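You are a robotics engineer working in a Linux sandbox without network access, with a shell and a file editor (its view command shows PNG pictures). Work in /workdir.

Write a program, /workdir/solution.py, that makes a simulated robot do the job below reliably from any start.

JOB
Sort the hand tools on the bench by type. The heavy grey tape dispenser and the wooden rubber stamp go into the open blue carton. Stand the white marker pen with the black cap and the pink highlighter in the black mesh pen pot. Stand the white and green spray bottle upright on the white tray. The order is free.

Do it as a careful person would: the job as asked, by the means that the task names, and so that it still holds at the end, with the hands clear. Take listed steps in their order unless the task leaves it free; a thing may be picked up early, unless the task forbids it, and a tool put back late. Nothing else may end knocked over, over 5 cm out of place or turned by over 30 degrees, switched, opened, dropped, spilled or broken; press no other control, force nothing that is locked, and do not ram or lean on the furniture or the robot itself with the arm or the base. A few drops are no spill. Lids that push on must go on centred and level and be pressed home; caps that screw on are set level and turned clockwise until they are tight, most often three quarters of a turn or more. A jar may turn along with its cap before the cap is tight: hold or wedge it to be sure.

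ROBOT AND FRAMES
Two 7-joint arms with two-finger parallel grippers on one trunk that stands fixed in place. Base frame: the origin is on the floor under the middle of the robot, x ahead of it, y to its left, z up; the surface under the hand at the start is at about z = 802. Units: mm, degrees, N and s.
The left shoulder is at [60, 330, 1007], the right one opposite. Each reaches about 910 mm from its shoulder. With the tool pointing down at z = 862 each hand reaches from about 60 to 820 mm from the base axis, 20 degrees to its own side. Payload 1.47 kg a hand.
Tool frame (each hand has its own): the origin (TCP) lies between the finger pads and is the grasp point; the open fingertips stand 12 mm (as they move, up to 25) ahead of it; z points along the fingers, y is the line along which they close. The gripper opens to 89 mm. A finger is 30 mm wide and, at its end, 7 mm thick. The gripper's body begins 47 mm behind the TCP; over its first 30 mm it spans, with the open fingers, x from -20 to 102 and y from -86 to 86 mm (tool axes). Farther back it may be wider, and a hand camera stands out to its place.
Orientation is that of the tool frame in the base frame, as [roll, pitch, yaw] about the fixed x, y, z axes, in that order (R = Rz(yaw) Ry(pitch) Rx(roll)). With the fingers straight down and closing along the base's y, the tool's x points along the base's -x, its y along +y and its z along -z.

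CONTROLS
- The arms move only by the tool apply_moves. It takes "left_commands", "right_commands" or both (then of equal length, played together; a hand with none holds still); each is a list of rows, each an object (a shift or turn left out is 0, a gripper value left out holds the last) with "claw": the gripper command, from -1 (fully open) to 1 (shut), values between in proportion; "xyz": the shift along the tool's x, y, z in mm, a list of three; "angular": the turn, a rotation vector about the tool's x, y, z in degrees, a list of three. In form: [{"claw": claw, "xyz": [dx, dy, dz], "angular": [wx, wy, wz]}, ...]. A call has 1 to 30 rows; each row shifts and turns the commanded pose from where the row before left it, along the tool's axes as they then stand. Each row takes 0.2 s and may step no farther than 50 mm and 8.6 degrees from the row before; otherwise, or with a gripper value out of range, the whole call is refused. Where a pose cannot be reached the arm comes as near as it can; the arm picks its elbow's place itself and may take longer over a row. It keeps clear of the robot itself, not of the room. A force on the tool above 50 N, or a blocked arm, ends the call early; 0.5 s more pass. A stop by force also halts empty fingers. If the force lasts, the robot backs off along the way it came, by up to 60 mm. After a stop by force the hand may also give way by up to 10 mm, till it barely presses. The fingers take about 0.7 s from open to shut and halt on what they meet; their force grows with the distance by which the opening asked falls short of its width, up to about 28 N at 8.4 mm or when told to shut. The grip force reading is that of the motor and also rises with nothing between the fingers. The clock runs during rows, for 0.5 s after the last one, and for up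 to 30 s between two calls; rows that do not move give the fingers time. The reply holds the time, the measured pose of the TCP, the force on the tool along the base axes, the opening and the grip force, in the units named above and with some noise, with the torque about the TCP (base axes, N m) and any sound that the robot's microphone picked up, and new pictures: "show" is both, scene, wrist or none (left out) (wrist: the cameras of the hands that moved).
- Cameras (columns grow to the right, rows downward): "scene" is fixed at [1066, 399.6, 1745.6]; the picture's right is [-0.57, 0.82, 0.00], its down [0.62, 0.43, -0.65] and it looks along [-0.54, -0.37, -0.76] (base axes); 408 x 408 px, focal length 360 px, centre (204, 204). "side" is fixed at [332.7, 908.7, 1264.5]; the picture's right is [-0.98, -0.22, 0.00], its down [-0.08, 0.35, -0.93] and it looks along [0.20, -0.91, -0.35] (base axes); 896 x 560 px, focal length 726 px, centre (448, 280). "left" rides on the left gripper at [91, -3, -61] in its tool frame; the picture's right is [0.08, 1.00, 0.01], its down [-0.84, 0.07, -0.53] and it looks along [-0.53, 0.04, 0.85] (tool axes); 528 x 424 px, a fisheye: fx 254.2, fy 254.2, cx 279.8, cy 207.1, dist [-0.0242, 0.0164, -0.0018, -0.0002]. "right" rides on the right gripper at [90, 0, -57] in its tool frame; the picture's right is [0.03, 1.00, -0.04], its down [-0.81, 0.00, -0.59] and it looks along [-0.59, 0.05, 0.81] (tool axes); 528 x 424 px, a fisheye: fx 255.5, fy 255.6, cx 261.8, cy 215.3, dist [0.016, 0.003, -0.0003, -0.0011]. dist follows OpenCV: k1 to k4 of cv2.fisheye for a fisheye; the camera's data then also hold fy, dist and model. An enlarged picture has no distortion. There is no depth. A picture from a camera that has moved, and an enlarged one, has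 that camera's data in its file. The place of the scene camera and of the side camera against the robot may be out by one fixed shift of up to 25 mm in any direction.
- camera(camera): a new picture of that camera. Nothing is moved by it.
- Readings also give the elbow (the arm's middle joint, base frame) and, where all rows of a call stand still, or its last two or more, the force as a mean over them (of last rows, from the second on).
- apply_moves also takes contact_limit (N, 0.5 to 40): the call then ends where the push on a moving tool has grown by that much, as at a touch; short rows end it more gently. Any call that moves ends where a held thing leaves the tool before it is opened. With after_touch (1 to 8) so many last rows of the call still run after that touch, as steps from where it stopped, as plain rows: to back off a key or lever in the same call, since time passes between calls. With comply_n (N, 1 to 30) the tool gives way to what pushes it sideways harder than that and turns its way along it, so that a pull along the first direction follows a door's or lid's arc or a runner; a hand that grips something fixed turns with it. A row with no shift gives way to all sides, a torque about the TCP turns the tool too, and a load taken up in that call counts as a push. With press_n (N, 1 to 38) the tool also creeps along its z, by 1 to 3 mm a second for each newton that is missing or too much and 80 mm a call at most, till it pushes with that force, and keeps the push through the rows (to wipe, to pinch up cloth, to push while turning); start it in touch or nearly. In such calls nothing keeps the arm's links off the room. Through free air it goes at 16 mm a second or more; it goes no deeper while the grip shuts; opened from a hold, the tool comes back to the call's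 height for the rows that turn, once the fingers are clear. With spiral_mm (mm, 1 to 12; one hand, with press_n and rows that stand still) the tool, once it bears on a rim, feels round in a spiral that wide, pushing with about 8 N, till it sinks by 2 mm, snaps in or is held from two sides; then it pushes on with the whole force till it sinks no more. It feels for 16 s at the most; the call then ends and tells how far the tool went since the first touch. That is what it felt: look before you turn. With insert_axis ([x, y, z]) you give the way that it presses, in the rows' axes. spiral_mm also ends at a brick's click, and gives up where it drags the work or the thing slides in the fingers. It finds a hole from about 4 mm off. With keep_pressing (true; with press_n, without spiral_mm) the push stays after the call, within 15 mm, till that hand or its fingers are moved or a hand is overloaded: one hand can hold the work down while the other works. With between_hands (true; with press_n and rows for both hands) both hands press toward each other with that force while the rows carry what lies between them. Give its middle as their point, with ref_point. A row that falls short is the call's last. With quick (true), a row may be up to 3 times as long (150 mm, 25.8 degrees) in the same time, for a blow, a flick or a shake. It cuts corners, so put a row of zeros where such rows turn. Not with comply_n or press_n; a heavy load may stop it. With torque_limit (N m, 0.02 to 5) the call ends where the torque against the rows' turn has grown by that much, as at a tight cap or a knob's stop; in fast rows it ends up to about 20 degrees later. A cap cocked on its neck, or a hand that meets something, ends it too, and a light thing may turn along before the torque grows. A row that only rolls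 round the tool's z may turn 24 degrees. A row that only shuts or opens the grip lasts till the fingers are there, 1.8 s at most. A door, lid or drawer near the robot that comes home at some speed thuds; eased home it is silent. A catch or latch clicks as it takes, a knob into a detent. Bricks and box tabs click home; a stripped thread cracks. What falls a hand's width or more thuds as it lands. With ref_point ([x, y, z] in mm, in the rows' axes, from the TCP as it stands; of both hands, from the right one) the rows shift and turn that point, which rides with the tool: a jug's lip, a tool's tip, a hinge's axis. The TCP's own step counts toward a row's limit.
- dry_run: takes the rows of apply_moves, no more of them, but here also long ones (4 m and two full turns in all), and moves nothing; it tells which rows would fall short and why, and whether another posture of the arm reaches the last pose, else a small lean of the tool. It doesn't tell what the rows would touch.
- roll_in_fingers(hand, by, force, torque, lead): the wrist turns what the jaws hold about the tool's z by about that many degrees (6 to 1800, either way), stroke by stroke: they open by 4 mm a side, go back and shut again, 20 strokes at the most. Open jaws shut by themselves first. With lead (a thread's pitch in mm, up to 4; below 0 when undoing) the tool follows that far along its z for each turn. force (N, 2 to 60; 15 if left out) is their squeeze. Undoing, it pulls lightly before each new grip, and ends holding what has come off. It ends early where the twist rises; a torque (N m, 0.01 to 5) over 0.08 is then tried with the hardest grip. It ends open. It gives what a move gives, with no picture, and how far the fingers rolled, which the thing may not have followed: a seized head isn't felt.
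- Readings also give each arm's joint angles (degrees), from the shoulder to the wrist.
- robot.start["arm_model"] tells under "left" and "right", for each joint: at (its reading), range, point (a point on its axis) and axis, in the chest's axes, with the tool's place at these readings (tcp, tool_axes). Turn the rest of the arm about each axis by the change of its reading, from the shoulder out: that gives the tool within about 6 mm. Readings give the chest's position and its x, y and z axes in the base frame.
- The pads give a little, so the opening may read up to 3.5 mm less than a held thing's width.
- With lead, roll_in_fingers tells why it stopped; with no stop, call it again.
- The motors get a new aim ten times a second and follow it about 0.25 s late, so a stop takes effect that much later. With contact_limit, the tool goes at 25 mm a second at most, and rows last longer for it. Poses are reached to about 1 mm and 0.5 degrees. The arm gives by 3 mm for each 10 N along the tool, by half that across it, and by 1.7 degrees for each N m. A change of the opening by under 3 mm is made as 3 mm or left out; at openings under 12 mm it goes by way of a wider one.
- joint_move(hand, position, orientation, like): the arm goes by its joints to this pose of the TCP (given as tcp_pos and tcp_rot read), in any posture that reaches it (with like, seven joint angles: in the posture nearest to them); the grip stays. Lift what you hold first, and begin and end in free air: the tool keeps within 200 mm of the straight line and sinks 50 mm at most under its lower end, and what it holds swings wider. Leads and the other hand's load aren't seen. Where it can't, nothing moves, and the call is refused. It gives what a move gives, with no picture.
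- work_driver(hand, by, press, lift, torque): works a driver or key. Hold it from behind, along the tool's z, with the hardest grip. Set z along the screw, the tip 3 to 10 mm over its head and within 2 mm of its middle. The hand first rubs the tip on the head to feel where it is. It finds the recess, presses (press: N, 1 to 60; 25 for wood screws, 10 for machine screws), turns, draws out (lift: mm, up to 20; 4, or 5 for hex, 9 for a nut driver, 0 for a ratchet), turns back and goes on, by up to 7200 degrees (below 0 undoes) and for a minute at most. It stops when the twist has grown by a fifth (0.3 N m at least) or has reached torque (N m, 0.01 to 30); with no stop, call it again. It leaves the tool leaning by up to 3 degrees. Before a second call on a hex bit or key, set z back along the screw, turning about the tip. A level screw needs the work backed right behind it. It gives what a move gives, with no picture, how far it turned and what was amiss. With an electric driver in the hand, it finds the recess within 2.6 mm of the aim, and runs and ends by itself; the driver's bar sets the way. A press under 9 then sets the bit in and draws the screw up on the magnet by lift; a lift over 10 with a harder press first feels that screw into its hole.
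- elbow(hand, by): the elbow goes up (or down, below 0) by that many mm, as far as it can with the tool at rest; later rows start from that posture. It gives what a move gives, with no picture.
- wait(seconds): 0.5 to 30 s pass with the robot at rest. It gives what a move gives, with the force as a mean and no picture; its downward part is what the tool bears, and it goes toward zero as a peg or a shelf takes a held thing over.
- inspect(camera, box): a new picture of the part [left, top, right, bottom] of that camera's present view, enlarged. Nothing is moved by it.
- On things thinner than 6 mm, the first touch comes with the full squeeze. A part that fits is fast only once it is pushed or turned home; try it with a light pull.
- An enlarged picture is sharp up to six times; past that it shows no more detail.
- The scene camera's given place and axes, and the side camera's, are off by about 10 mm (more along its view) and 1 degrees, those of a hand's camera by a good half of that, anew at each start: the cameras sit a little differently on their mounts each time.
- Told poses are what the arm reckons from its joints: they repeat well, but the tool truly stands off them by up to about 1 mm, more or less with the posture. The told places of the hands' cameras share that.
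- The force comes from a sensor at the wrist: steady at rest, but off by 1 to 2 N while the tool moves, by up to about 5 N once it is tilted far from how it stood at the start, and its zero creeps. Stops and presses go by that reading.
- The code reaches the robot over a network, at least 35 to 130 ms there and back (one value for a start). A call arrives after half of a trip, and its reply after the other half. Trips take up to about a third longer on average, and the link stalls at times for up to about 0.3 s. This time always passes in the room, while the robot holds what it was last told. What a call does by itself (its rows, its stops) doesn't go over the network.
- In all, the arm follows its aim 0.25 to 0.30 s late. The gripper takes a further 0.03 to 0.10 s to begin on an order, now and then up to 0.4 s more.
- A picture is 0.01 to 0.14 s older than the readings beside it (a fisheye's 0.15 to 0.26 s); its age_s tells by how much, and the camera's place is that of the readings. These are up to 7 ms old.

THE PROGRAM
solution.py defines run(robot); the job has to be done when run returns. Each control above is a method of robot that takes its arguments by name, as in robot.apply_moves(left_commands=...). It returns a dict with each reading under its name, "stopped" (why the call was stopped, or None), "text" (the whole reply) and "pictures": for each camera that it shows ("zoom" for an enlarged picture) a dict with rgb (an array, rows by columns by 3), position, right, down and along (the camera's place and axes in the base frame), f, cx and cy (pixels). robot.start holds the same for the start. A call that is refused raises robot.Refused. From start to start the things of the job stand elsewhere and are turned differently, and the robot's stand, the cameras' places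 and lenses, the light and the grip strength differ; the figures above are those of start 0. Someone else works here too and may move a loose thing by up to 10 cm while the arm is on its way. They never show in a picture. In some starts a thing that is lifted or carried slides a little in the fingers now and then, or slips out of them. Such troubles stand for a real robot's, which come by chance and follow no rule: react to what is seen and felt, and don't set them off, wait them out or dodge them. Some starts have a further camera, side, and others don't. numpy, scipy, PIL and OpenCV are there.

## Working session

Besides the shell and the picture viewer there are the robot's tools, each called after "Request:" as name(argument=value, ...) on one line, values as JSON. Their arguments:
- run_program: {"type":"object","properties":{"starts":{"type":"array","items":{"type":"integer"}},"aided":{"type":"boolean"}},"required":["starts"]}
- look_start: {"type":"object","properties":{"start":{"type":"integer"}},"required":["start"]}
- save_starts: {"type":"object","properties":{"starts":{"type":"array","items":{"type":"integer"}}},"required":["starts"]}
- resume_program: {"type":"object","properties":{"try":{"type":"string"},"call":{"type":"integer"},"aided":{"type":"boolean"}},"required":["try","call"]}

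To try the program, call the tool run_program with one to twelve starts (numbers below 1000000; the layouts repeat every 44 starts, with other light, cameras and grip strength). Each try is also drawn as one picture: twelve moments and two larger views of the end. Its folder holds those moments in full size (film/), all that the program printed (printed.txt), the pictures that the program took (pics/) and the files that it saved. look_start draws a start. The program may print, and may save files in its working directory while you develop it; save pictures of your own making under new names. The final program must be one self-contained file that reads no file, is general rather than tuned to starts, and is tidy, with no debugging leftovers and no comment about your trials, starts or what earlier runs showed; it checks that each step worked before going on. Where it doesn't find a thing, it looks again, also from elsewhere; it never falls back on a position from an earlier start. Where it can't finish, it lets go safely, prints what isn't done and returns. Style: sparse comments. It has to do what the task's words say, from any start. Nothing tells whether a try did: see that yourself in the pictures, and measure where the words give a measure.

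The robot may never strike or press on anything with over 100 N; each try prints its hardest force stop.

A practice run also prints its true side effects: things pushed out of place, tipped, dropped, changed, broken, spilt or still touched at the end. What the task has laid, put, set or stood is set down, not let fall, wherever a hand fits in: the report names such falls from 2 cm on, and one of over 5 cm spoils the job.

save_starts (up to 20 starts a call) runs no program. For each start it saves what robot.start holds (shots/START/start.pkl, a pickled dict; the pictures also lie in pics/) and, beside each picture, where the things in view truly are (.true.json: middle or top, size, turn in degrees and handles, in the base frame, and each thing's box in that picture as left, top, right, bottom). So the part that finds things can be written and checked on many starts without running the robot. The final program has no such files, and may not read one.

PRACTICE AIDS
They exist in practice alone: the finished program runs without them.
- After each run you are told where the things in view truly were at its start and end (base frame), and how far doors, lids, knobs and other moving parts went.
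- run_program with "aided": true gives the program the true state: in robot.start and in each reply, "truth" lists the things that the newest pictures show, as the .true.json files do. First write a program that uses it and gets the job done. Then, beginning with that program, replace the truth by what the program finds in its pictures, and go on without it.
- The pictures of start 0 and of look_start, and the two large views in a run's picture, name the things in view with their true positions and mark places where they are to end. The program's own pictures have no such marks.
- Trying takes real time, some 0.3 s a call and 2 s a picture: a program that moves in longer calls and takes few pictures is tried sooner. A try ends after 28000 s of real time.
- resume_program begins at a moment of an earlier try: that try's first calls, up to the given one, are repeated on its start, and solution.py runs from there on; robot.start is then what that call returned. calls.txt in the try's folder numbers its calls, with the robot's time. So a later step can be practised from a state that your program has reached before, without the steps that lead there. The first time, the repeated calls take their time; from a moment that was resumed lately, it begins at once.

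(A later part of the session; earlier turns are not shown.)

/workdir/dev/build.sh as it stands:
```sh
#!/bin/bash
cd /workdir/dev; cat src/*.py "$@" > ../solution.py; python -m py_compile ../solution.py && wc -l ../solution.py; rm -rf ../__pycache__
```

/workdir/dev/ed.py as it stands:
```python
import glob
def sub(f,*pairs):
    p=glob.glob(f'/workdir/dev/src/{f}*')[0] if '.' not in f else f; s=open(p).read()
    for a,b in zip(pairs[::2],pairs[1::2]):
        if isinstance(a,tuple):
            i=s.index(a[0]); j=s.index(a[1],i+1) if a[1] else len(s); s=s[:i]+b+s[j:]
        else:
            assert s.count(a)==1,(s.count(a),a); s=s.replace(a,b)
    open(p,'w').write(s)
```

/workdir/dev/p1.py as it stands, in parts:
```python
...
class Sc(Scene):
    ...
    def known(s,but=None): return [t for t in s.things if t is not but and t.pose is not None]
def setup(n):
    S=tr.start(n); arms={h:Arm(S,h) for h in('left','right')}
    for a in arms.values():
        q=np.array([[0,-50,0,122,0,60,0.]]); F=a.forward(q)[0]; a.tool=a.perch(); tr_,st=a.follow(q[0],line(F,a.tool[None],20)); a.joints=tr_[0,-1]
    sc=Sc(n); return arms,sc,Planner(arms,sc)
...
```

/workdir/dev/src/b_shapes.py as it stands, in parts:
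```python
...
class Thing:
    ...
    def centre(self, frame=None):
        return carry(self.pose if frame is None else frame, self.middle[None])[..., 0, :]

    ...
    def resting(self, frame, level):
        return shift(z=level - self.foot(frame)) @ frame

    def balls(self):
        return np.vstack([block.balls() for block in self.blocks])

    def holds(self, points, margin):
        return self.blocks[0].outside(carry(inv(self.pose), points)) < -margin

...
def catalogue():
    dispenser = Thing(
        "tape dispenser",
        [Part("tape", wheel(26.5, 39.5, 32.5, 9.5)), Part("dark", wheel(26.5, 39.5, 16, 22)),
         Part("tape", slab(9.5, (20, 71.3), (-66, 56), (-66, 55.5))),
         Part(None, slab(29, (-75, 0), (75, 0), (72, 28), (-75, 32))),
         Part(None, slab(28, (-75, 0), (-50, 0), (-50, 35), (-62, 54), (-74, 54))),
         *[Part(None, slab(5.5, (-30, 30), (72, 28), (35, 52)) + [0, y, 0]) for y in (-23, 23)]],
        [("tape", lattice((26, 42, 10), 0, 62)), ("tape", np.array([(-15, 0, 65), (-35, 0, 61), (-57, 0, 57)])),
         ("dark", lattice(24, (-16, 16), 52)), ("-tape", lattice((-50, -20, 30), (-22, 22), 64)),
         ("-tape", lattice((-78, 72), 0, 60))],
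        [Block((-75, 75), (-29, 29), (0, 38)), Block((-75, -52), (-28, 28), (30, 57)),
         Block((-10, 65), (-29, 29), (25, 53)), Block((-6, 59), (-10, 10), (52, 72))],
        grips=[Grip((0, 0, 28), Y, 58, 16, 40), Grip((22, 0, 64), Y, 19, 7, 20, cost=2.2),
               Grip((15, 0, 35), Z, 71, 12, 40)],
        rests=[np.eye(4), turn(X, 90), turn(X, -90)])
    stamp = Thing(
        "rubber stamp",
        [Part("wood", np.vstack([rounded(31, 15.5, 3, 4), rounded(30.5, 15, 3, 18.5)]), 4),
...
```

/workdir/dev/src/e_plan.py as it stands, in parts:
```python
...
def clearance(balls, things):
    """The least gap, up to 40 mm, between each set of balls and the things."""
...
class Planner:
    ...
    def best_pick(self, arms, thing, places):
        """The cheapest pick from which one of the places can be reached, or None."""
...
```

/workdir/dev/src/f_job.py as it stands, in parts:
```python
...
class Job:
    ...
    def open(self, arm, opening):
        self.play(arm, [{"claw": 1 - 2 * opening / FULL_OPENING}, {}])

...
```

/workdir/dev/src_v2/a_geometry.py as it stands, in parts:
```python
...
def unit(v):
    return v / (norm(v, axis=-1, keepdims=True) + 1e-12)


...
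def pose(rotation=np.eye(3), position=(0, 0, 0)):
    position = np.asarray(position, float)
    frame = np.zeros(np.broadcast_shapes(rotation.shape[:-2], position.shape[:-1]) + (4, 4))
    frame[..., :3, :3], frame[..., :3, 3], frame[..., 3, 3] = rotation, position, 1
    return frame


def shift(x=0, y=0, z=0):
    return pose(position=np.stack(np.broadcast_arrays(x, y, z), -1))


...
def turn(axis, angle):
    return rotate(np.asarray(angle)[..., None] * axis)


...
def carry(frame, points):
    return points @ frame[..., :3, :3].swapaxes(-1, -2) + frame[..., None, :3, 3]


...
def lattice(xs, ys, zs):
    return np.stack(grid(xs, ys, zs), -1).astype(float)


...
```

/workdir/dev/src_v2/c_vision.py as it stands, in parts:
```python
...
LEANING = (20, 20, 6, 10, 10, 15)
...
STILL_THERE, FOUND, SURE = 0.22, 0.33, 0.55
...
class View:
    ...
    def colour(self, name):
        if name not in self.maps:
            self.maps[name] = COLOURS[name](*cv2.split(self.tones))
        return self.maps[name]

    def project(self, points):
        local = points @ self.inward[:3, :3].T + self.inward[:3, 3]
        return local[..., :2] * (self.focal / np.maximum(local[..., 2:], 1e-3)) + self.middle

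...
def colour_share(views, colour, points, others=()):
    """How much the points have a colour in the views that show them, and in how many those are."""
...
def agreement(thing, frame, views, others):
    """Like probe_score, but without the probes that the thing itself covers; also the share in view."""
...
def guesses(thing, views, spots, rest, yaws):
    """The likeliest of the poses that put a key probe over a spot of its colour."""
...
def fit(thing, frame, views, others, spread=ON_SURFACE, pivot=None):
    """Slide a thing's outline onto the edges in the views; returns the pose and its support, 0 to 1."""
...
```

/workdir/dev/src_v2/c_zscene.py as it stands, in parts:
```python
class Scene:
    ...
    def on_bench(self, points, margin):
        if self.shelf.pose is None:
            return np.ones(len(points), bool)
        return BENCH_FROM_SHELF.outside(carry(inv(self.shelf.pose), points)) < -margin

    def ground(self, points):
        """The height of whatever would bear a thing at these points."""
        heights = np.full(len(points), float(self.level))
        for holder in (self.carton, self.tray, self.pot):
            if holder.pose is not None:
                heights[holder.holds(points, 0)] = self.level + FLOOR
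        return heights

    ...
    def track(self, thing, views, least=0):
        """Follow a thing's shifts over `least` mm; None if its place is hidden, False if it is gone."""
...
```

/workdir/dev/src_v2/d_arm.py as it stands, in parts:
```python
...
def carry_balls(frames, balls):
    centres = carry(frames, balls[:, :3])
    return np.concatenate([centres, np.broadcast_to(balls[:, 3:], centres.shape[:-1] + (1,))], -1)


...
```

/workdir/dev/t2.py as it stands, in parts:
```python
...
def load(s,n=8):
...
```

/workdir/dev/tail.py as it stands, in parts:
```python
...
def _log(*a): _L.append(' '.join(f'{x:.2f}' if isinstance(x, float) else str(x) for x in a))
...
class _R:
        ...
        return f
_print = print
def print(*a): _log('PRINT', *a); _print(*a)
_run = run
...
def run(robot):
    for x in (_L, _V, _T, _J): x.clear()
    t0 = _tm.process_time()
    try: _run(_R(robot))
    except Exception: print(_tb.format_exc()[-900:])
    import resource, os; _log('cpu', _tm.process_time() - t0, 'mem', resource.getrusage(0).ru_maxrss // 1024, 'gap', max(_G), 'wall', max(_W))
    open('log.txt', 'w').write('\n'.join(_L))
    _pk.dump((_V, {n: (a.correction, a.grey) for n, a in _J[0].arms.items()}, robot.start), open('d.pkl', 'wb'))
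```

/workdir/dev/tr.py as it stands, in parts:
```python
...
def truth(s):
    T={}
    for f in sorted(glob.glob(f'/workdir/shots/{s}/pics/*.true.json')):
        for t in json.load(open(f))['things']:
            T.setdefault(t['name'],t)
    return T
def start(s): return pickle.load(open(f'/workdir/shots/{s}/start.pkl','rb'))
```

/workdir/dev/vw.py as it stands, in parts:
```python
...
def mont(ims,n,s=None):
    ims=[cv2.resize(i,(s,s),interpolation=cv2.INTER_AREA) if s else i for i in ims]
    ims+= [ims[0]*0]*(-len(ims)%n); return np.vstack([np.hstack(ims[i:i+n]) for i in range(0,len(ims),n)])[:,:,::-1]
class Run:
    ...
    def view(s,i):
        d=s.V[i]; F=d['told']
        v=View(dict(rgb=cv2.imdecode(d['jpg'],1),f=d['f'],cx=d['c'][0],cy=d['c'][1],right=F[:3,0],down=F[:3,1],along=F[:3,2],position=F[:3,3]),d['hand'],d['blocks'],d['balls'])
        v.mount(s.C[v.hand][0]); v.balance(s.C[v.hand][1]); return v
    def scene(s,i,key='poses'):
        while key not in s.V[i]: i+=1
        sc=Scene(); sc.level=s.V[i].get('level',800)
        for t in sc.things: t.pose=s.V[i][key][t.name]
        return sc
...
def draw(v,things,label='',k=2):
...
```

View /workdir/dev/a.png

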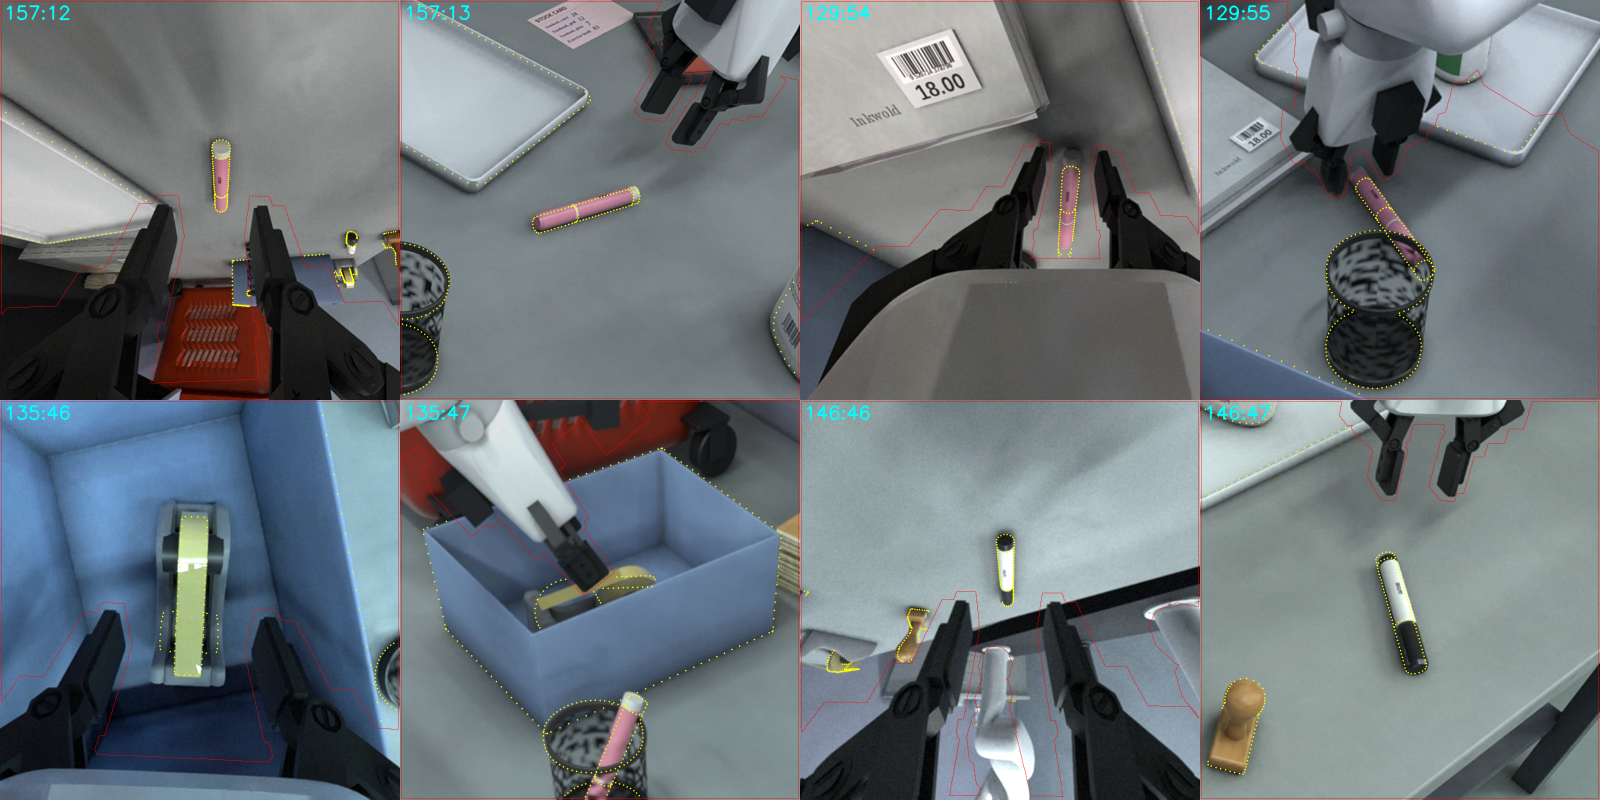

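```bash
cd /workdir/dev && cat tr.py && python - <<'E'
import tr,cv2,numpy as np
T=[]
for n in range(44):
    S=tr.start(n); p=S['pictures']['scene']; t=tr.truth(n); z=t['pen pot']['foot_top_z'][0]
    xs,ys=np.meshgrid(np.arange(1100,300,-5.),np.arange(700,-750,-5.),indexing='ij'); P=np.dstack([xs,ys,xs*0+z])-p['position']
    d=P@p['along']; im=cv2.remap(p['rgb'],(P@p['right']/d*p['f']+p['cx']).astype('f'),(P@p['down']/d*p['f']+p['cy']).astype('f'),cv2.INTER_CUBIC)
    im=cv2.convertScaleAbs(im,alpha=140/np.median(im)); cv2.putText(im,str(n),(2,155),0,.5,(255,0,0),2); T.append(im[:,:,::-1])
T+=[T[0]*0]*4
cv2.imwrite('a.png',np.vstack([np.hstack(T[i:i+6]) for i in range(0,48,6)]))
E
```

```text
import json,glob,pickle,numpy as np
def truth(s):
    T={}
    for f in sorted(glob.glob(f'/workdir/shots/{s}/pics/*.true.json')):
        for t in json.load(open(f))['things']:
            T.setdefault(t['name'],t)
    return T
def start(s): return pickle.load(open(f'/workdir/shots/{s}/start.pkl','rb'))
```

View /workdir/dev/a.png

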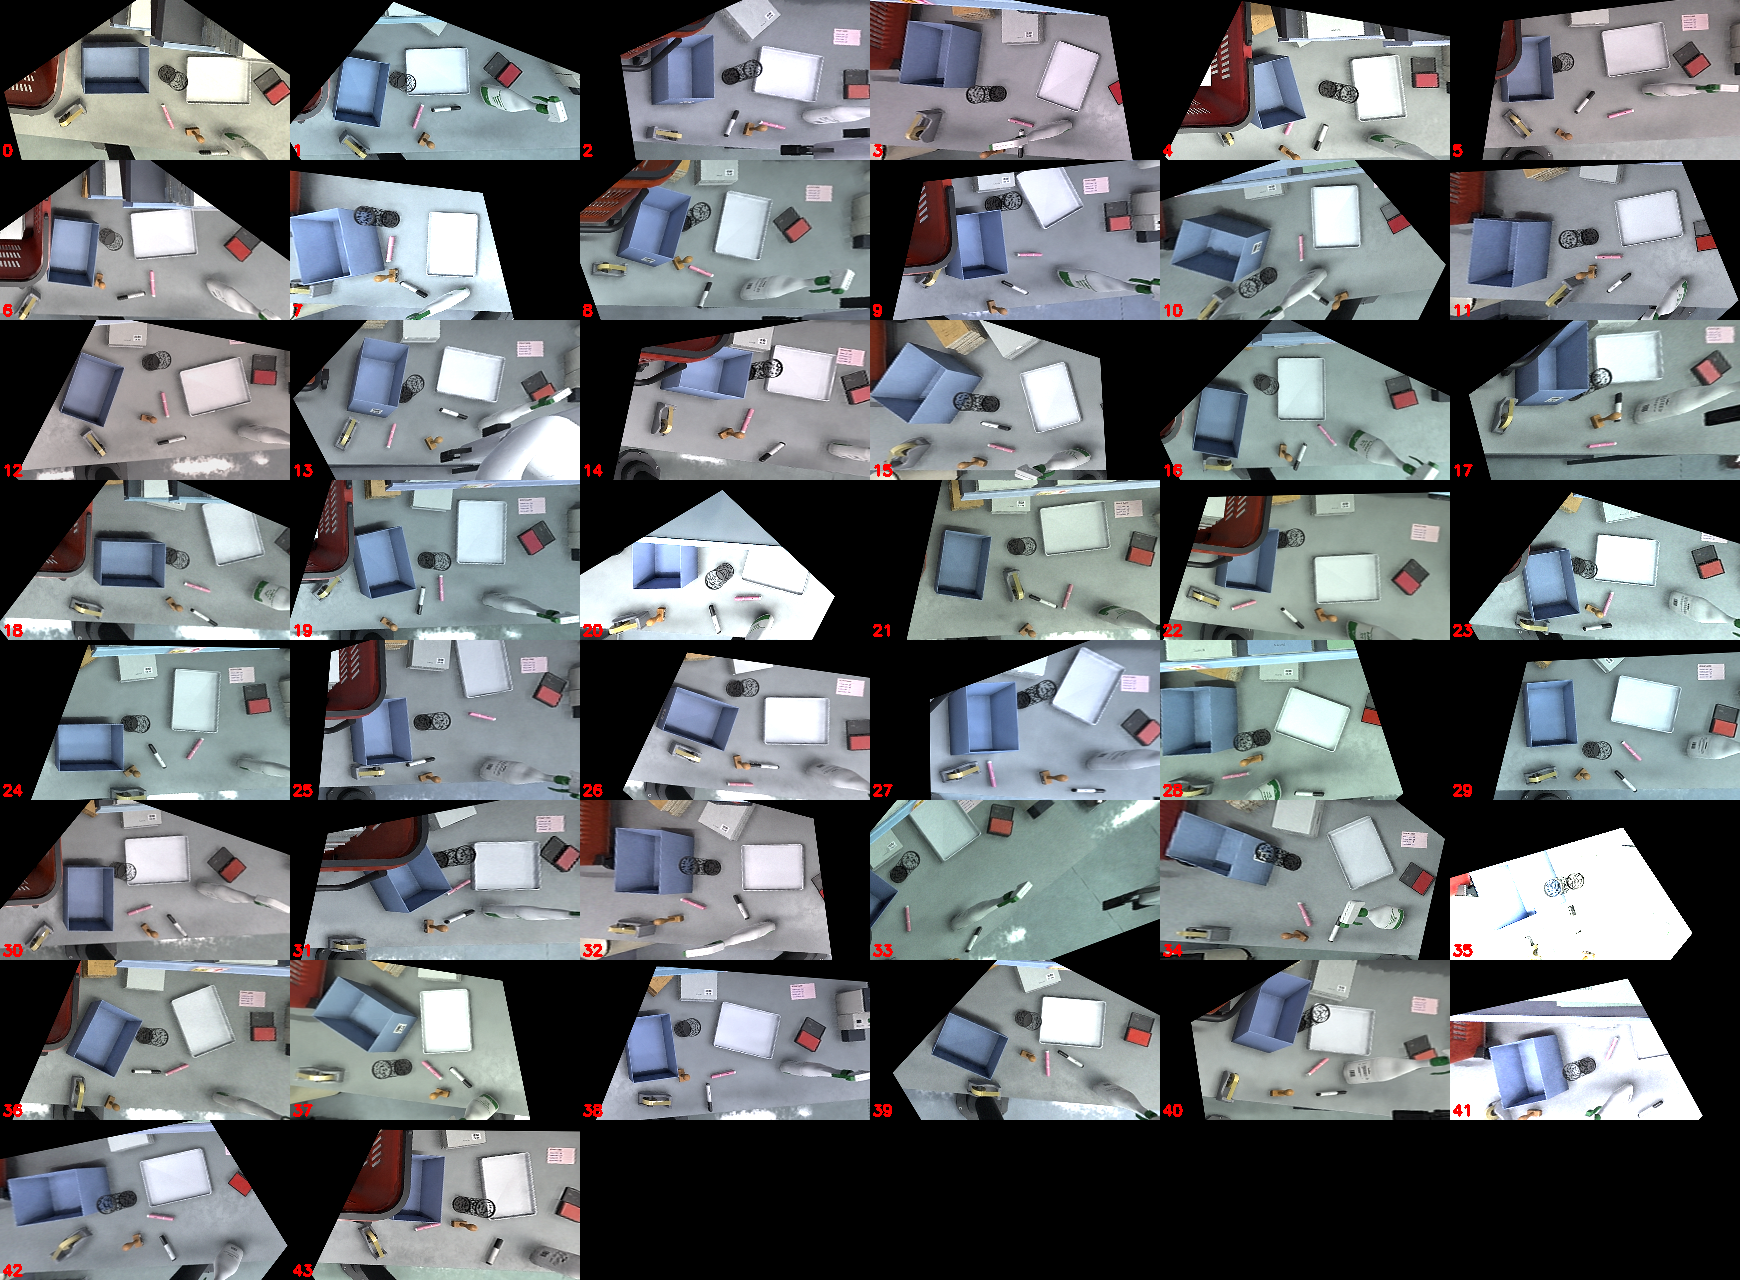

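```bash
cd /workdir/dev && python - <<'E'
from ed import sub
sub('c_zscene', """        others = self.known(thing)
        if agreement(thing, thing.pose, views, others)[1] < (0.7 if least else 0.4):""", """        others = self.known(thing)
        if least:
            views = [view for view in views if unit(view.eye - thing.centre())[2] > 0.38]
        if not views or agreement(thing, thing.pose, views, others)[1] < (0.7 if least else 0.4):""",
"""            frame, score = elsewhere if elsewhere[1] > max(score + 0.15, FOUND) else (frame, score)
""", """            if elsewhere[1] > max(score + (0.13 if thing.lost else 0.22), FOUND):
                frame, score = elsewhere
""")
sub('b_shapes', '("pale", lattice(-57, 0, 2))', '("-pink", lattice(-57, 0, 2))')
E
for s in 8 15 20; do grep -B8 -m3 -E "rack tape dispenser False|TRACK tape dispenser (False|True \[0.0)" ../runs/013_start$s/log.txt | grep -E "view|disp" | cut -c1-60; done
```

```text
   view 26 left
   view 27 right
    track tape dispenser False [0.0, 0.21, 0.2, 0.24, 0.21] 
   view 28 left
   view 29 right
  TRACK tape dispenser False [0.0, 0.25, 0.21, 0.23, 0.28] m
   view 30 left
   view 31 right
  TRACK tape dispenser True [0.0, 0.21, 0.25, 0.37, 0.3] mov
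   view 18 left
   view 19 right
    track tape dispenser False [0.01, 0.09, 0.16, 0.22, 0.25
   view 20 left
   view 21 right
  TRACK tape dispenser True [0.01, 0.12, 0.2, 0.35, 0.35] mo
   view 56 left
   view 57 right
    track tape dispenser False [0.22, 0.08, 0.16, 0.0, 0.2] 
   view 46 left
   view 47 right
    track tape dispenser False [0.04, 0.23, 0.1, 0.14, 0.23]
   view 48 left
   view 49 right
  TRACK tape dispenser False [0.03, 0.24, 0.12, 0.17, 0.26] 
   view 50 left
   view 51 right
  TRACK tape dispenser False [0.01, 0.24, 0.15, 0.29, 0.31] 
```

```bash
cd /workdir/dev && cat > z4.py <<'E'
# crops around the true centre, with the believed outline
from vw import *
import os; SZ=int(os.environ.get("SZ",260)); ims=[]; name=sys.argv[1]
for a in sys.argv[2:]:
    s,ids=a.split(':'); R=Run(s)
    for i in map(int,ids.split(',')):
        v=R.view(i); t=[t for t in R.scene(i).things if name in t.name][0]; c3=np.array(R.V[i|1]['truth'][t.name]['centre'])
        im=draw(v,[t],k=4); c=v.project(c3)*4; r=min(int(4*1.6*t.radius*v.focal/norm(c3-v.eye)),im.shape[0]//2)
        im=cv2.resize(cv2.getRectSubPix(im,(2*r,2*r),tuple(map(float,c.clip(0,im.shape[0])))),(SZ,SZ),interpolation=cv2.INTER_AREA)
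        cv2.putText(im,f'{s[-3:]}:{i}',(4,20),0,.7,(0,255,255),2); ims.append(im)
cv2.imwrite('a.png',mont(ims,min(1600//SZ,len(ims))))
E
python z4.py disp 013_start8:26,27,28,29,30,31 013_start15:18,19,20,21,56,57 013_start20:46,47,48,49,50,51
```

```text
(no output)
```

View /workdir/dev/a.png

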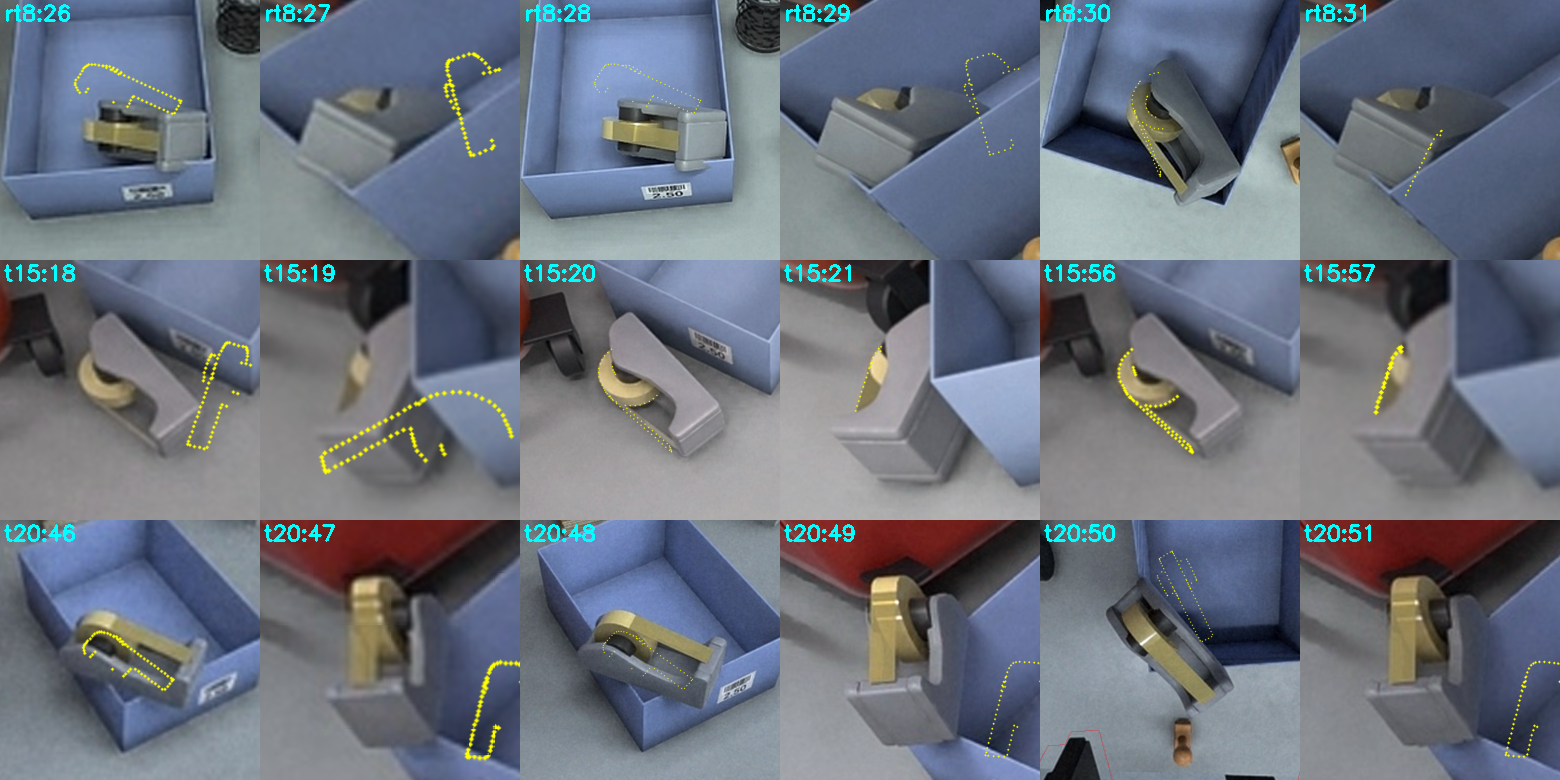

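```bash
cd /workdir/dev && cat > sh.py <<'E'
import glob,pickle,numpy as np
D={}
for f in sorted(glob.glob('/workdir/runs/01[2-9]_*/d.pkl')+glob.glob('/workdir/runs/02*/d.pkl')):
    n=int(f.split('start')[1].split('/')[0])%44
    if n in D: continue
    V=pickle.load(open(f,'rb'))[0]; p=[v['poses']['shelf'] for v in V if 'poses' in v]
    if p: D[n]=p[-1]
pickle.dump(D,open('shelves.pkl','wb')); print(sorted(D))
E
python sh.py; cat > p5.py <<'E'
# p5.py seed count : move one thing by up to 10 cm and see whether it can be planned
from p1 import *
SH=pickle.load(open('shelves.pkl','rb'))
def make(seed):
    rng=np.random.default_rng(seed); n=int(rng.choice(sorted(SH))); arms,sc,P=setup(n)
    sc.shelf.pose=SH[n].copy(); sc.shelf.pose[2,3]=sc.level
    sp=lattice(range(300,760,40),range(-440,600,40),sc.level); sc.bare=sp[sc.on_bench(sp,90)&(sc.ground(sp)==sc.level)]
    sc.bare=sc.bare[clearance(np.c_[sc.bare,[30]*len(sc.bare)][:,None],sc.known())>0]
    t=list(sc.homes)[seed%5]; p0=t.pose
    for o in sc.homes:
        if o is not t: o.pose=None
    if t is sc.marker: sc.hl.pose=sc.hl.resting(sc.pot.pose@turn(Z,seed*47)@shift(-12)@turn(Y,62),sc.level+3)
    for _ in range(999):
        t.pose=pose(position=turn(Z,rng.random()*360)[:3,0]*rng.uniform(30,100))@p0@turn(Z,rng.uniform(-40,40))
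        g=clearance(carry_balls(t.pose,t.balls()),sc.known(t))
        if g>8 and sc.on_bench(t.centre()[None],40)[0] and sc.ground(t.centre()[None])[0]==sc.level: break
    return n,arms,sc,P,t,float(g)
if __name__=='__main__':
  for seed in range(int(sys.argv[1]),int(sys.argv[1])+int(sys.argv[2])):
    n,arms,sc,P,t,g=make(seed)
    k=P.best_pick(arms.values(),t,P.home_places); b=None if k else P.best_pick(arms.values(),t,P.bench_places)
    print(seed,n,t.name.split()[-1],f'gap {g:.0f}',t.centre(),f'ok {k.cost:.1f}' if k else f'BENCH {b.cost:.1f}' if b else 'NONE',flush=True)
E
(timeout 500 python p5.py 0 250 > /tmp/a0 & timeout 500 python p5.py 250 250 > /tmp/a1; wait); cat /tmp/a0 /tmp/a1 | wc -l; grep -hv " ok " /tmp/a0 /tmp/a1
```

```text
[0, 1, 2, 3, 4, 5, 6, 7, 8, 9, 11, 12, 13, 14, 15, 16, 17, 18, 19, 20, 21, 25, 33, 34, 36, 37, 40, 41, 42, 43]
302
8 25 highlighter gap 38 [ 797. -235.  816.] NONE
31 17 dispenser gap 20 [632. 508. 845.] BENCH 7.4
78 25 highlighter gap 37 [ 802. -265.  816.] NONE
106 17 dispenser gap 40 [599. 486. 845.] BENCH 4.5
281 16 dispenser gap 10 [473. 423. 845.] NONE
```

```bash
cd /workdir/dev && python - <<'E'
from ed import sub
sub('c_zscene', """        for rest in thing.rests:
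            if max(score for _, score in results) < SURE:
                frames = guesses(thing, views, spots, rest, yaws)
""", """        stances = [(spots, rest) for rest in thing.rests]
        if self.homes.get(thing) is self.carton and self.carton.pose is not None:
            by_wall = spots[self.carton.holds(spots, -110)]
            rim = spots[self.carton.holds(spots, -30)] + self.carton.corners[:, 2].max() * Z
            rim[:, 2] = self.level + self.carton.corners[:, 2].max()
            stances += [(rim, np.eye(4)), (by_wall, turn(Y, 55)), (by_wall, turn(Y, -55))]
        for footing, rest in stances:
            if len(footing) and max(score for _, score in results) < SURE:
                frames = guesses(thing, views, footing, rest, yaws)
""", " + self.carton.corners[:, 2].max() * Z\n", "\n")
E
cat > t.py <<'E'
from vw import *
import vw
_bf=vw.best_fit; S=[]
def bf(*a,**k):
    r=_bf(*a,**k); S.append(round(float(r[1]),2)); return r
vw.best_fit=bf
for s,ids in (('013_start8',(26,28,30)),('013_start15',(18,20,56)),('013_start20',(46,48,50))):
    R=Run(s)
    for i in ids:
        sc=R.scene(i,'before'); sc.level=R.V[i]['level']; t=sc.things[5]; S.clear(); t0=time.time()
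        r=sc.track(t,[R.view(i),R.view(i+1)]); print(s,i,r,S,t.centre()-R.V[i+1]['truth'][t.name]['centre'],t.pose[2,2].round(2),round(time.time()-t0,1))
E
python t.py
```

```text
013_start8 26 False [0.0, 0.21, 0.2, 0.21, 0.07, 0.25, 0.21, 0.14] [ 67.2  -9.9 -40.7] 1.0 0.6
013_start8 28 True [0.0, 0.21, 0.2, 0.25, 0.06, 0.28, 0.27, 0.64] [-16.    0.4   7.8] 0.71 0.6
013_start8 30 True [0.0, 0.19, 0.25, 0.31, 0.13, 0.52, 0.29, 0.74] [ 1.2 -1.8  9. ] 0.59 0.7
013_start15 18 False [0.0, 0.0, 0.22, 0.0, 0.0, 0.13, 0.1, 0.22] [-41.2 -84.4   7.2] 1.0 0.3
013_start15 20 False [0.01, 0.08, 0.19, 0.33, 0.0, 0.12, 0.13, 0.33] [-41.2 -84.4   7.2] 1.0 0.4
013_start15 56 False [0.19, 0.0, 0.13, 0.0, 0.0, 0.14, 0.14, 0.12] [ 0.6  0.9 -0.6] -0.01 0.2
013_start20 46 True [0.04, 0.23, 0.1, 0.12, 0.87] [0.5 2.  2.1] 1.0 0.5
013_start20 48 True [0.03, 0.23, 0.12, 0.17, 0.88] [1.1 2.1 2.6] 1.0 0.5
013_start20 50 True [0.01, 0.23, 0.15, 0.28, 0.85] [2.2 2.5 1.8] 1.0 0.5
```

```bash
cd /workdir/dev && cat > t.py <<'E'
from vw import *
R=Run('013_start15'); ims=[]
for i in (20,56,18):
    sc=R.scene(20); t=sc.things[5]; V=[R.view(i),R.view(i+1)]; O=sc.known(t)
    F,sup=fit(t,t.pose,V,O,LEANING); print(i,'support',sup,'agree',agreement(t,F,V,O))
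    P=t.probes
    for p in P:
        t.probes=[p,P[0]]; a=agreement(t,F,V,O)[0]**2; t.probes=[P[0]]; print('  ',p[0],round(a/agreement(t,F,V,O)[0],2),colour_share(V[:1],p[0].lstrip('-'),carry(F,p[1]))[0]*10)
    t.probes=P
    v=V[0]; k=4; im=draw(v,[t],k=k)
    for part in t.parts:
        if not part.colour: cv2.polylines(im,[cv2.convexHull((v.project(carry(F,part.corners))*k+k/2).astype(np.int32))],True,(0,255,0),1)
    c=v.project(t.centre())*k; r=int(k*1.1*t.radius*v.focal/norm(t.centre()-v.eye))
    for I in (im,cv2.resize(np.dstack([v.colour('tape'),v.colour('dark'),v.colour('wood')])*255,None,fx=k,fy=k).astype(np.uint8)):
        if i!=18: ims.append(cv2.resize(cv2.getRectSubPix(I,(2*r,2*r),tuple(map(float,c))),(400,400),interpolation=cv2.INTER_AREA))
cv2.imwrite('a.png',mont(ims,4))
E
python t.py
```

```text
20 support 0.5954232604857841 agree (np.float64(0.5517153420543465), np.float64(0.8333333333333334))
   tape 1.0 [10. 10. 10.]
   tape 0.07 [0. 0. 0.]
   dark 0.75 [9.2 0. ]
   -tape 1.0 [ 0.   0.   0.   0.  10.   9.6]
   -tape 1.0 [0. 0.]
56 support 0.42840728894582 agree (np.float64(0.4333644422218996), np.float64(0.8333333333333334))
   tape 1.0 [10. 10. 10.]
   tape 0.05 [0. 0. 0.]
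   dark 0.31 [0. 0.]
   -tape 0.98 [ 0.   0.   2.3  0.  10.   9.7]
   -tape 1.0 [0. 0.]
18 support 0.4324802956821792 agree (np.float64(0.44041844243567063), np.float64(0.8333333333333334))
   tape 1.0 [10. 10. 10.]
   tape 0.05 [0. 0. 0.]
   dark 0.33 [0.4 0. ]
   -tape 1.0 [ 0.   0.   0.   0.  10.   8.9]
   -tape 1.0 [0. 0.]
```

View /workdir/dev/a.png

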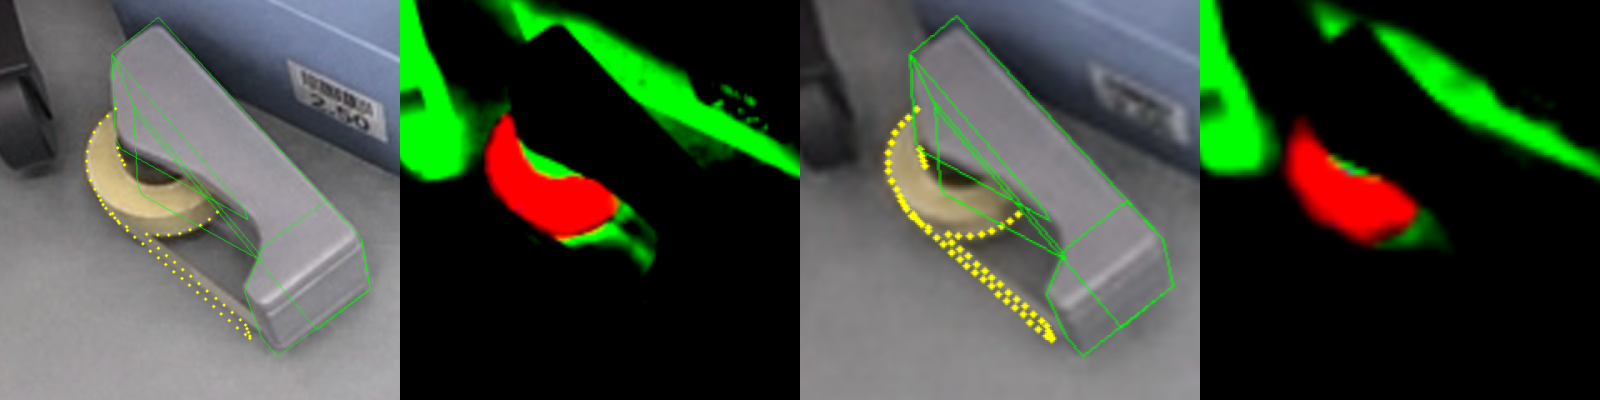

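```bash
cd /workdir/dev && python - <<'E'
from ed import sub
sub('b_shapes', """[("tape", lattice((26, 42, 10), 0, 62)), ("tape", np.array([(-15, 0, 65), (-35, 0, 61), (-57, 0, 57)])),
""", """[("tape", lattice((26, 42, 10), 0, 62)),
         ("tape", np.array([(1, 0, 50), (-20, 0, 64), (-40, 0, 60), (-57, 0, 57)])),
""")
sub('tail.py', "    import resource, os;", """    if 'truth' in robot.start: _verdict(_R(robot))
    import resource, os;""",
"_print = print\n", """def _verdict(r):
    for c in ('scene', 'left', 'right'): r.camera(camera=c)
    out = []
    for n, h, half in (('tape dispenser', 'display carton', (140, 100)), ('rubber stamp', 'display carton', (140, 100)), ('spray bottle', 'weighing tray', (100, 85)), ('marker pen', 'pen pot', (33, 33)), ('highlighter', 'pen pot', (33, 33))):
        a, b = _T[n], _T[h]; d = turn(Z, -b['yaw'])[:3, :3] @ (np.array(a['centre']) - b.get('centre', b.get('top'))); z = a['centre'][2] - _T['pen pot']['centre'][2] + 49
        if 'carton' in h: half = half[::-1]
        ok = (abs(d[:2]) < half).all() and (z < 60 if 'carton' in h else 130 < z < 143 if 'tray' in h else 50 < z < 85)
        if not ok: out.append(f'{n} {d} z {z}')
    _log('PRINT VERDICT', out or 'good')
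_print = print
""")
E
./build.sh tail.py
```

```text
1666 ../solution.py
```

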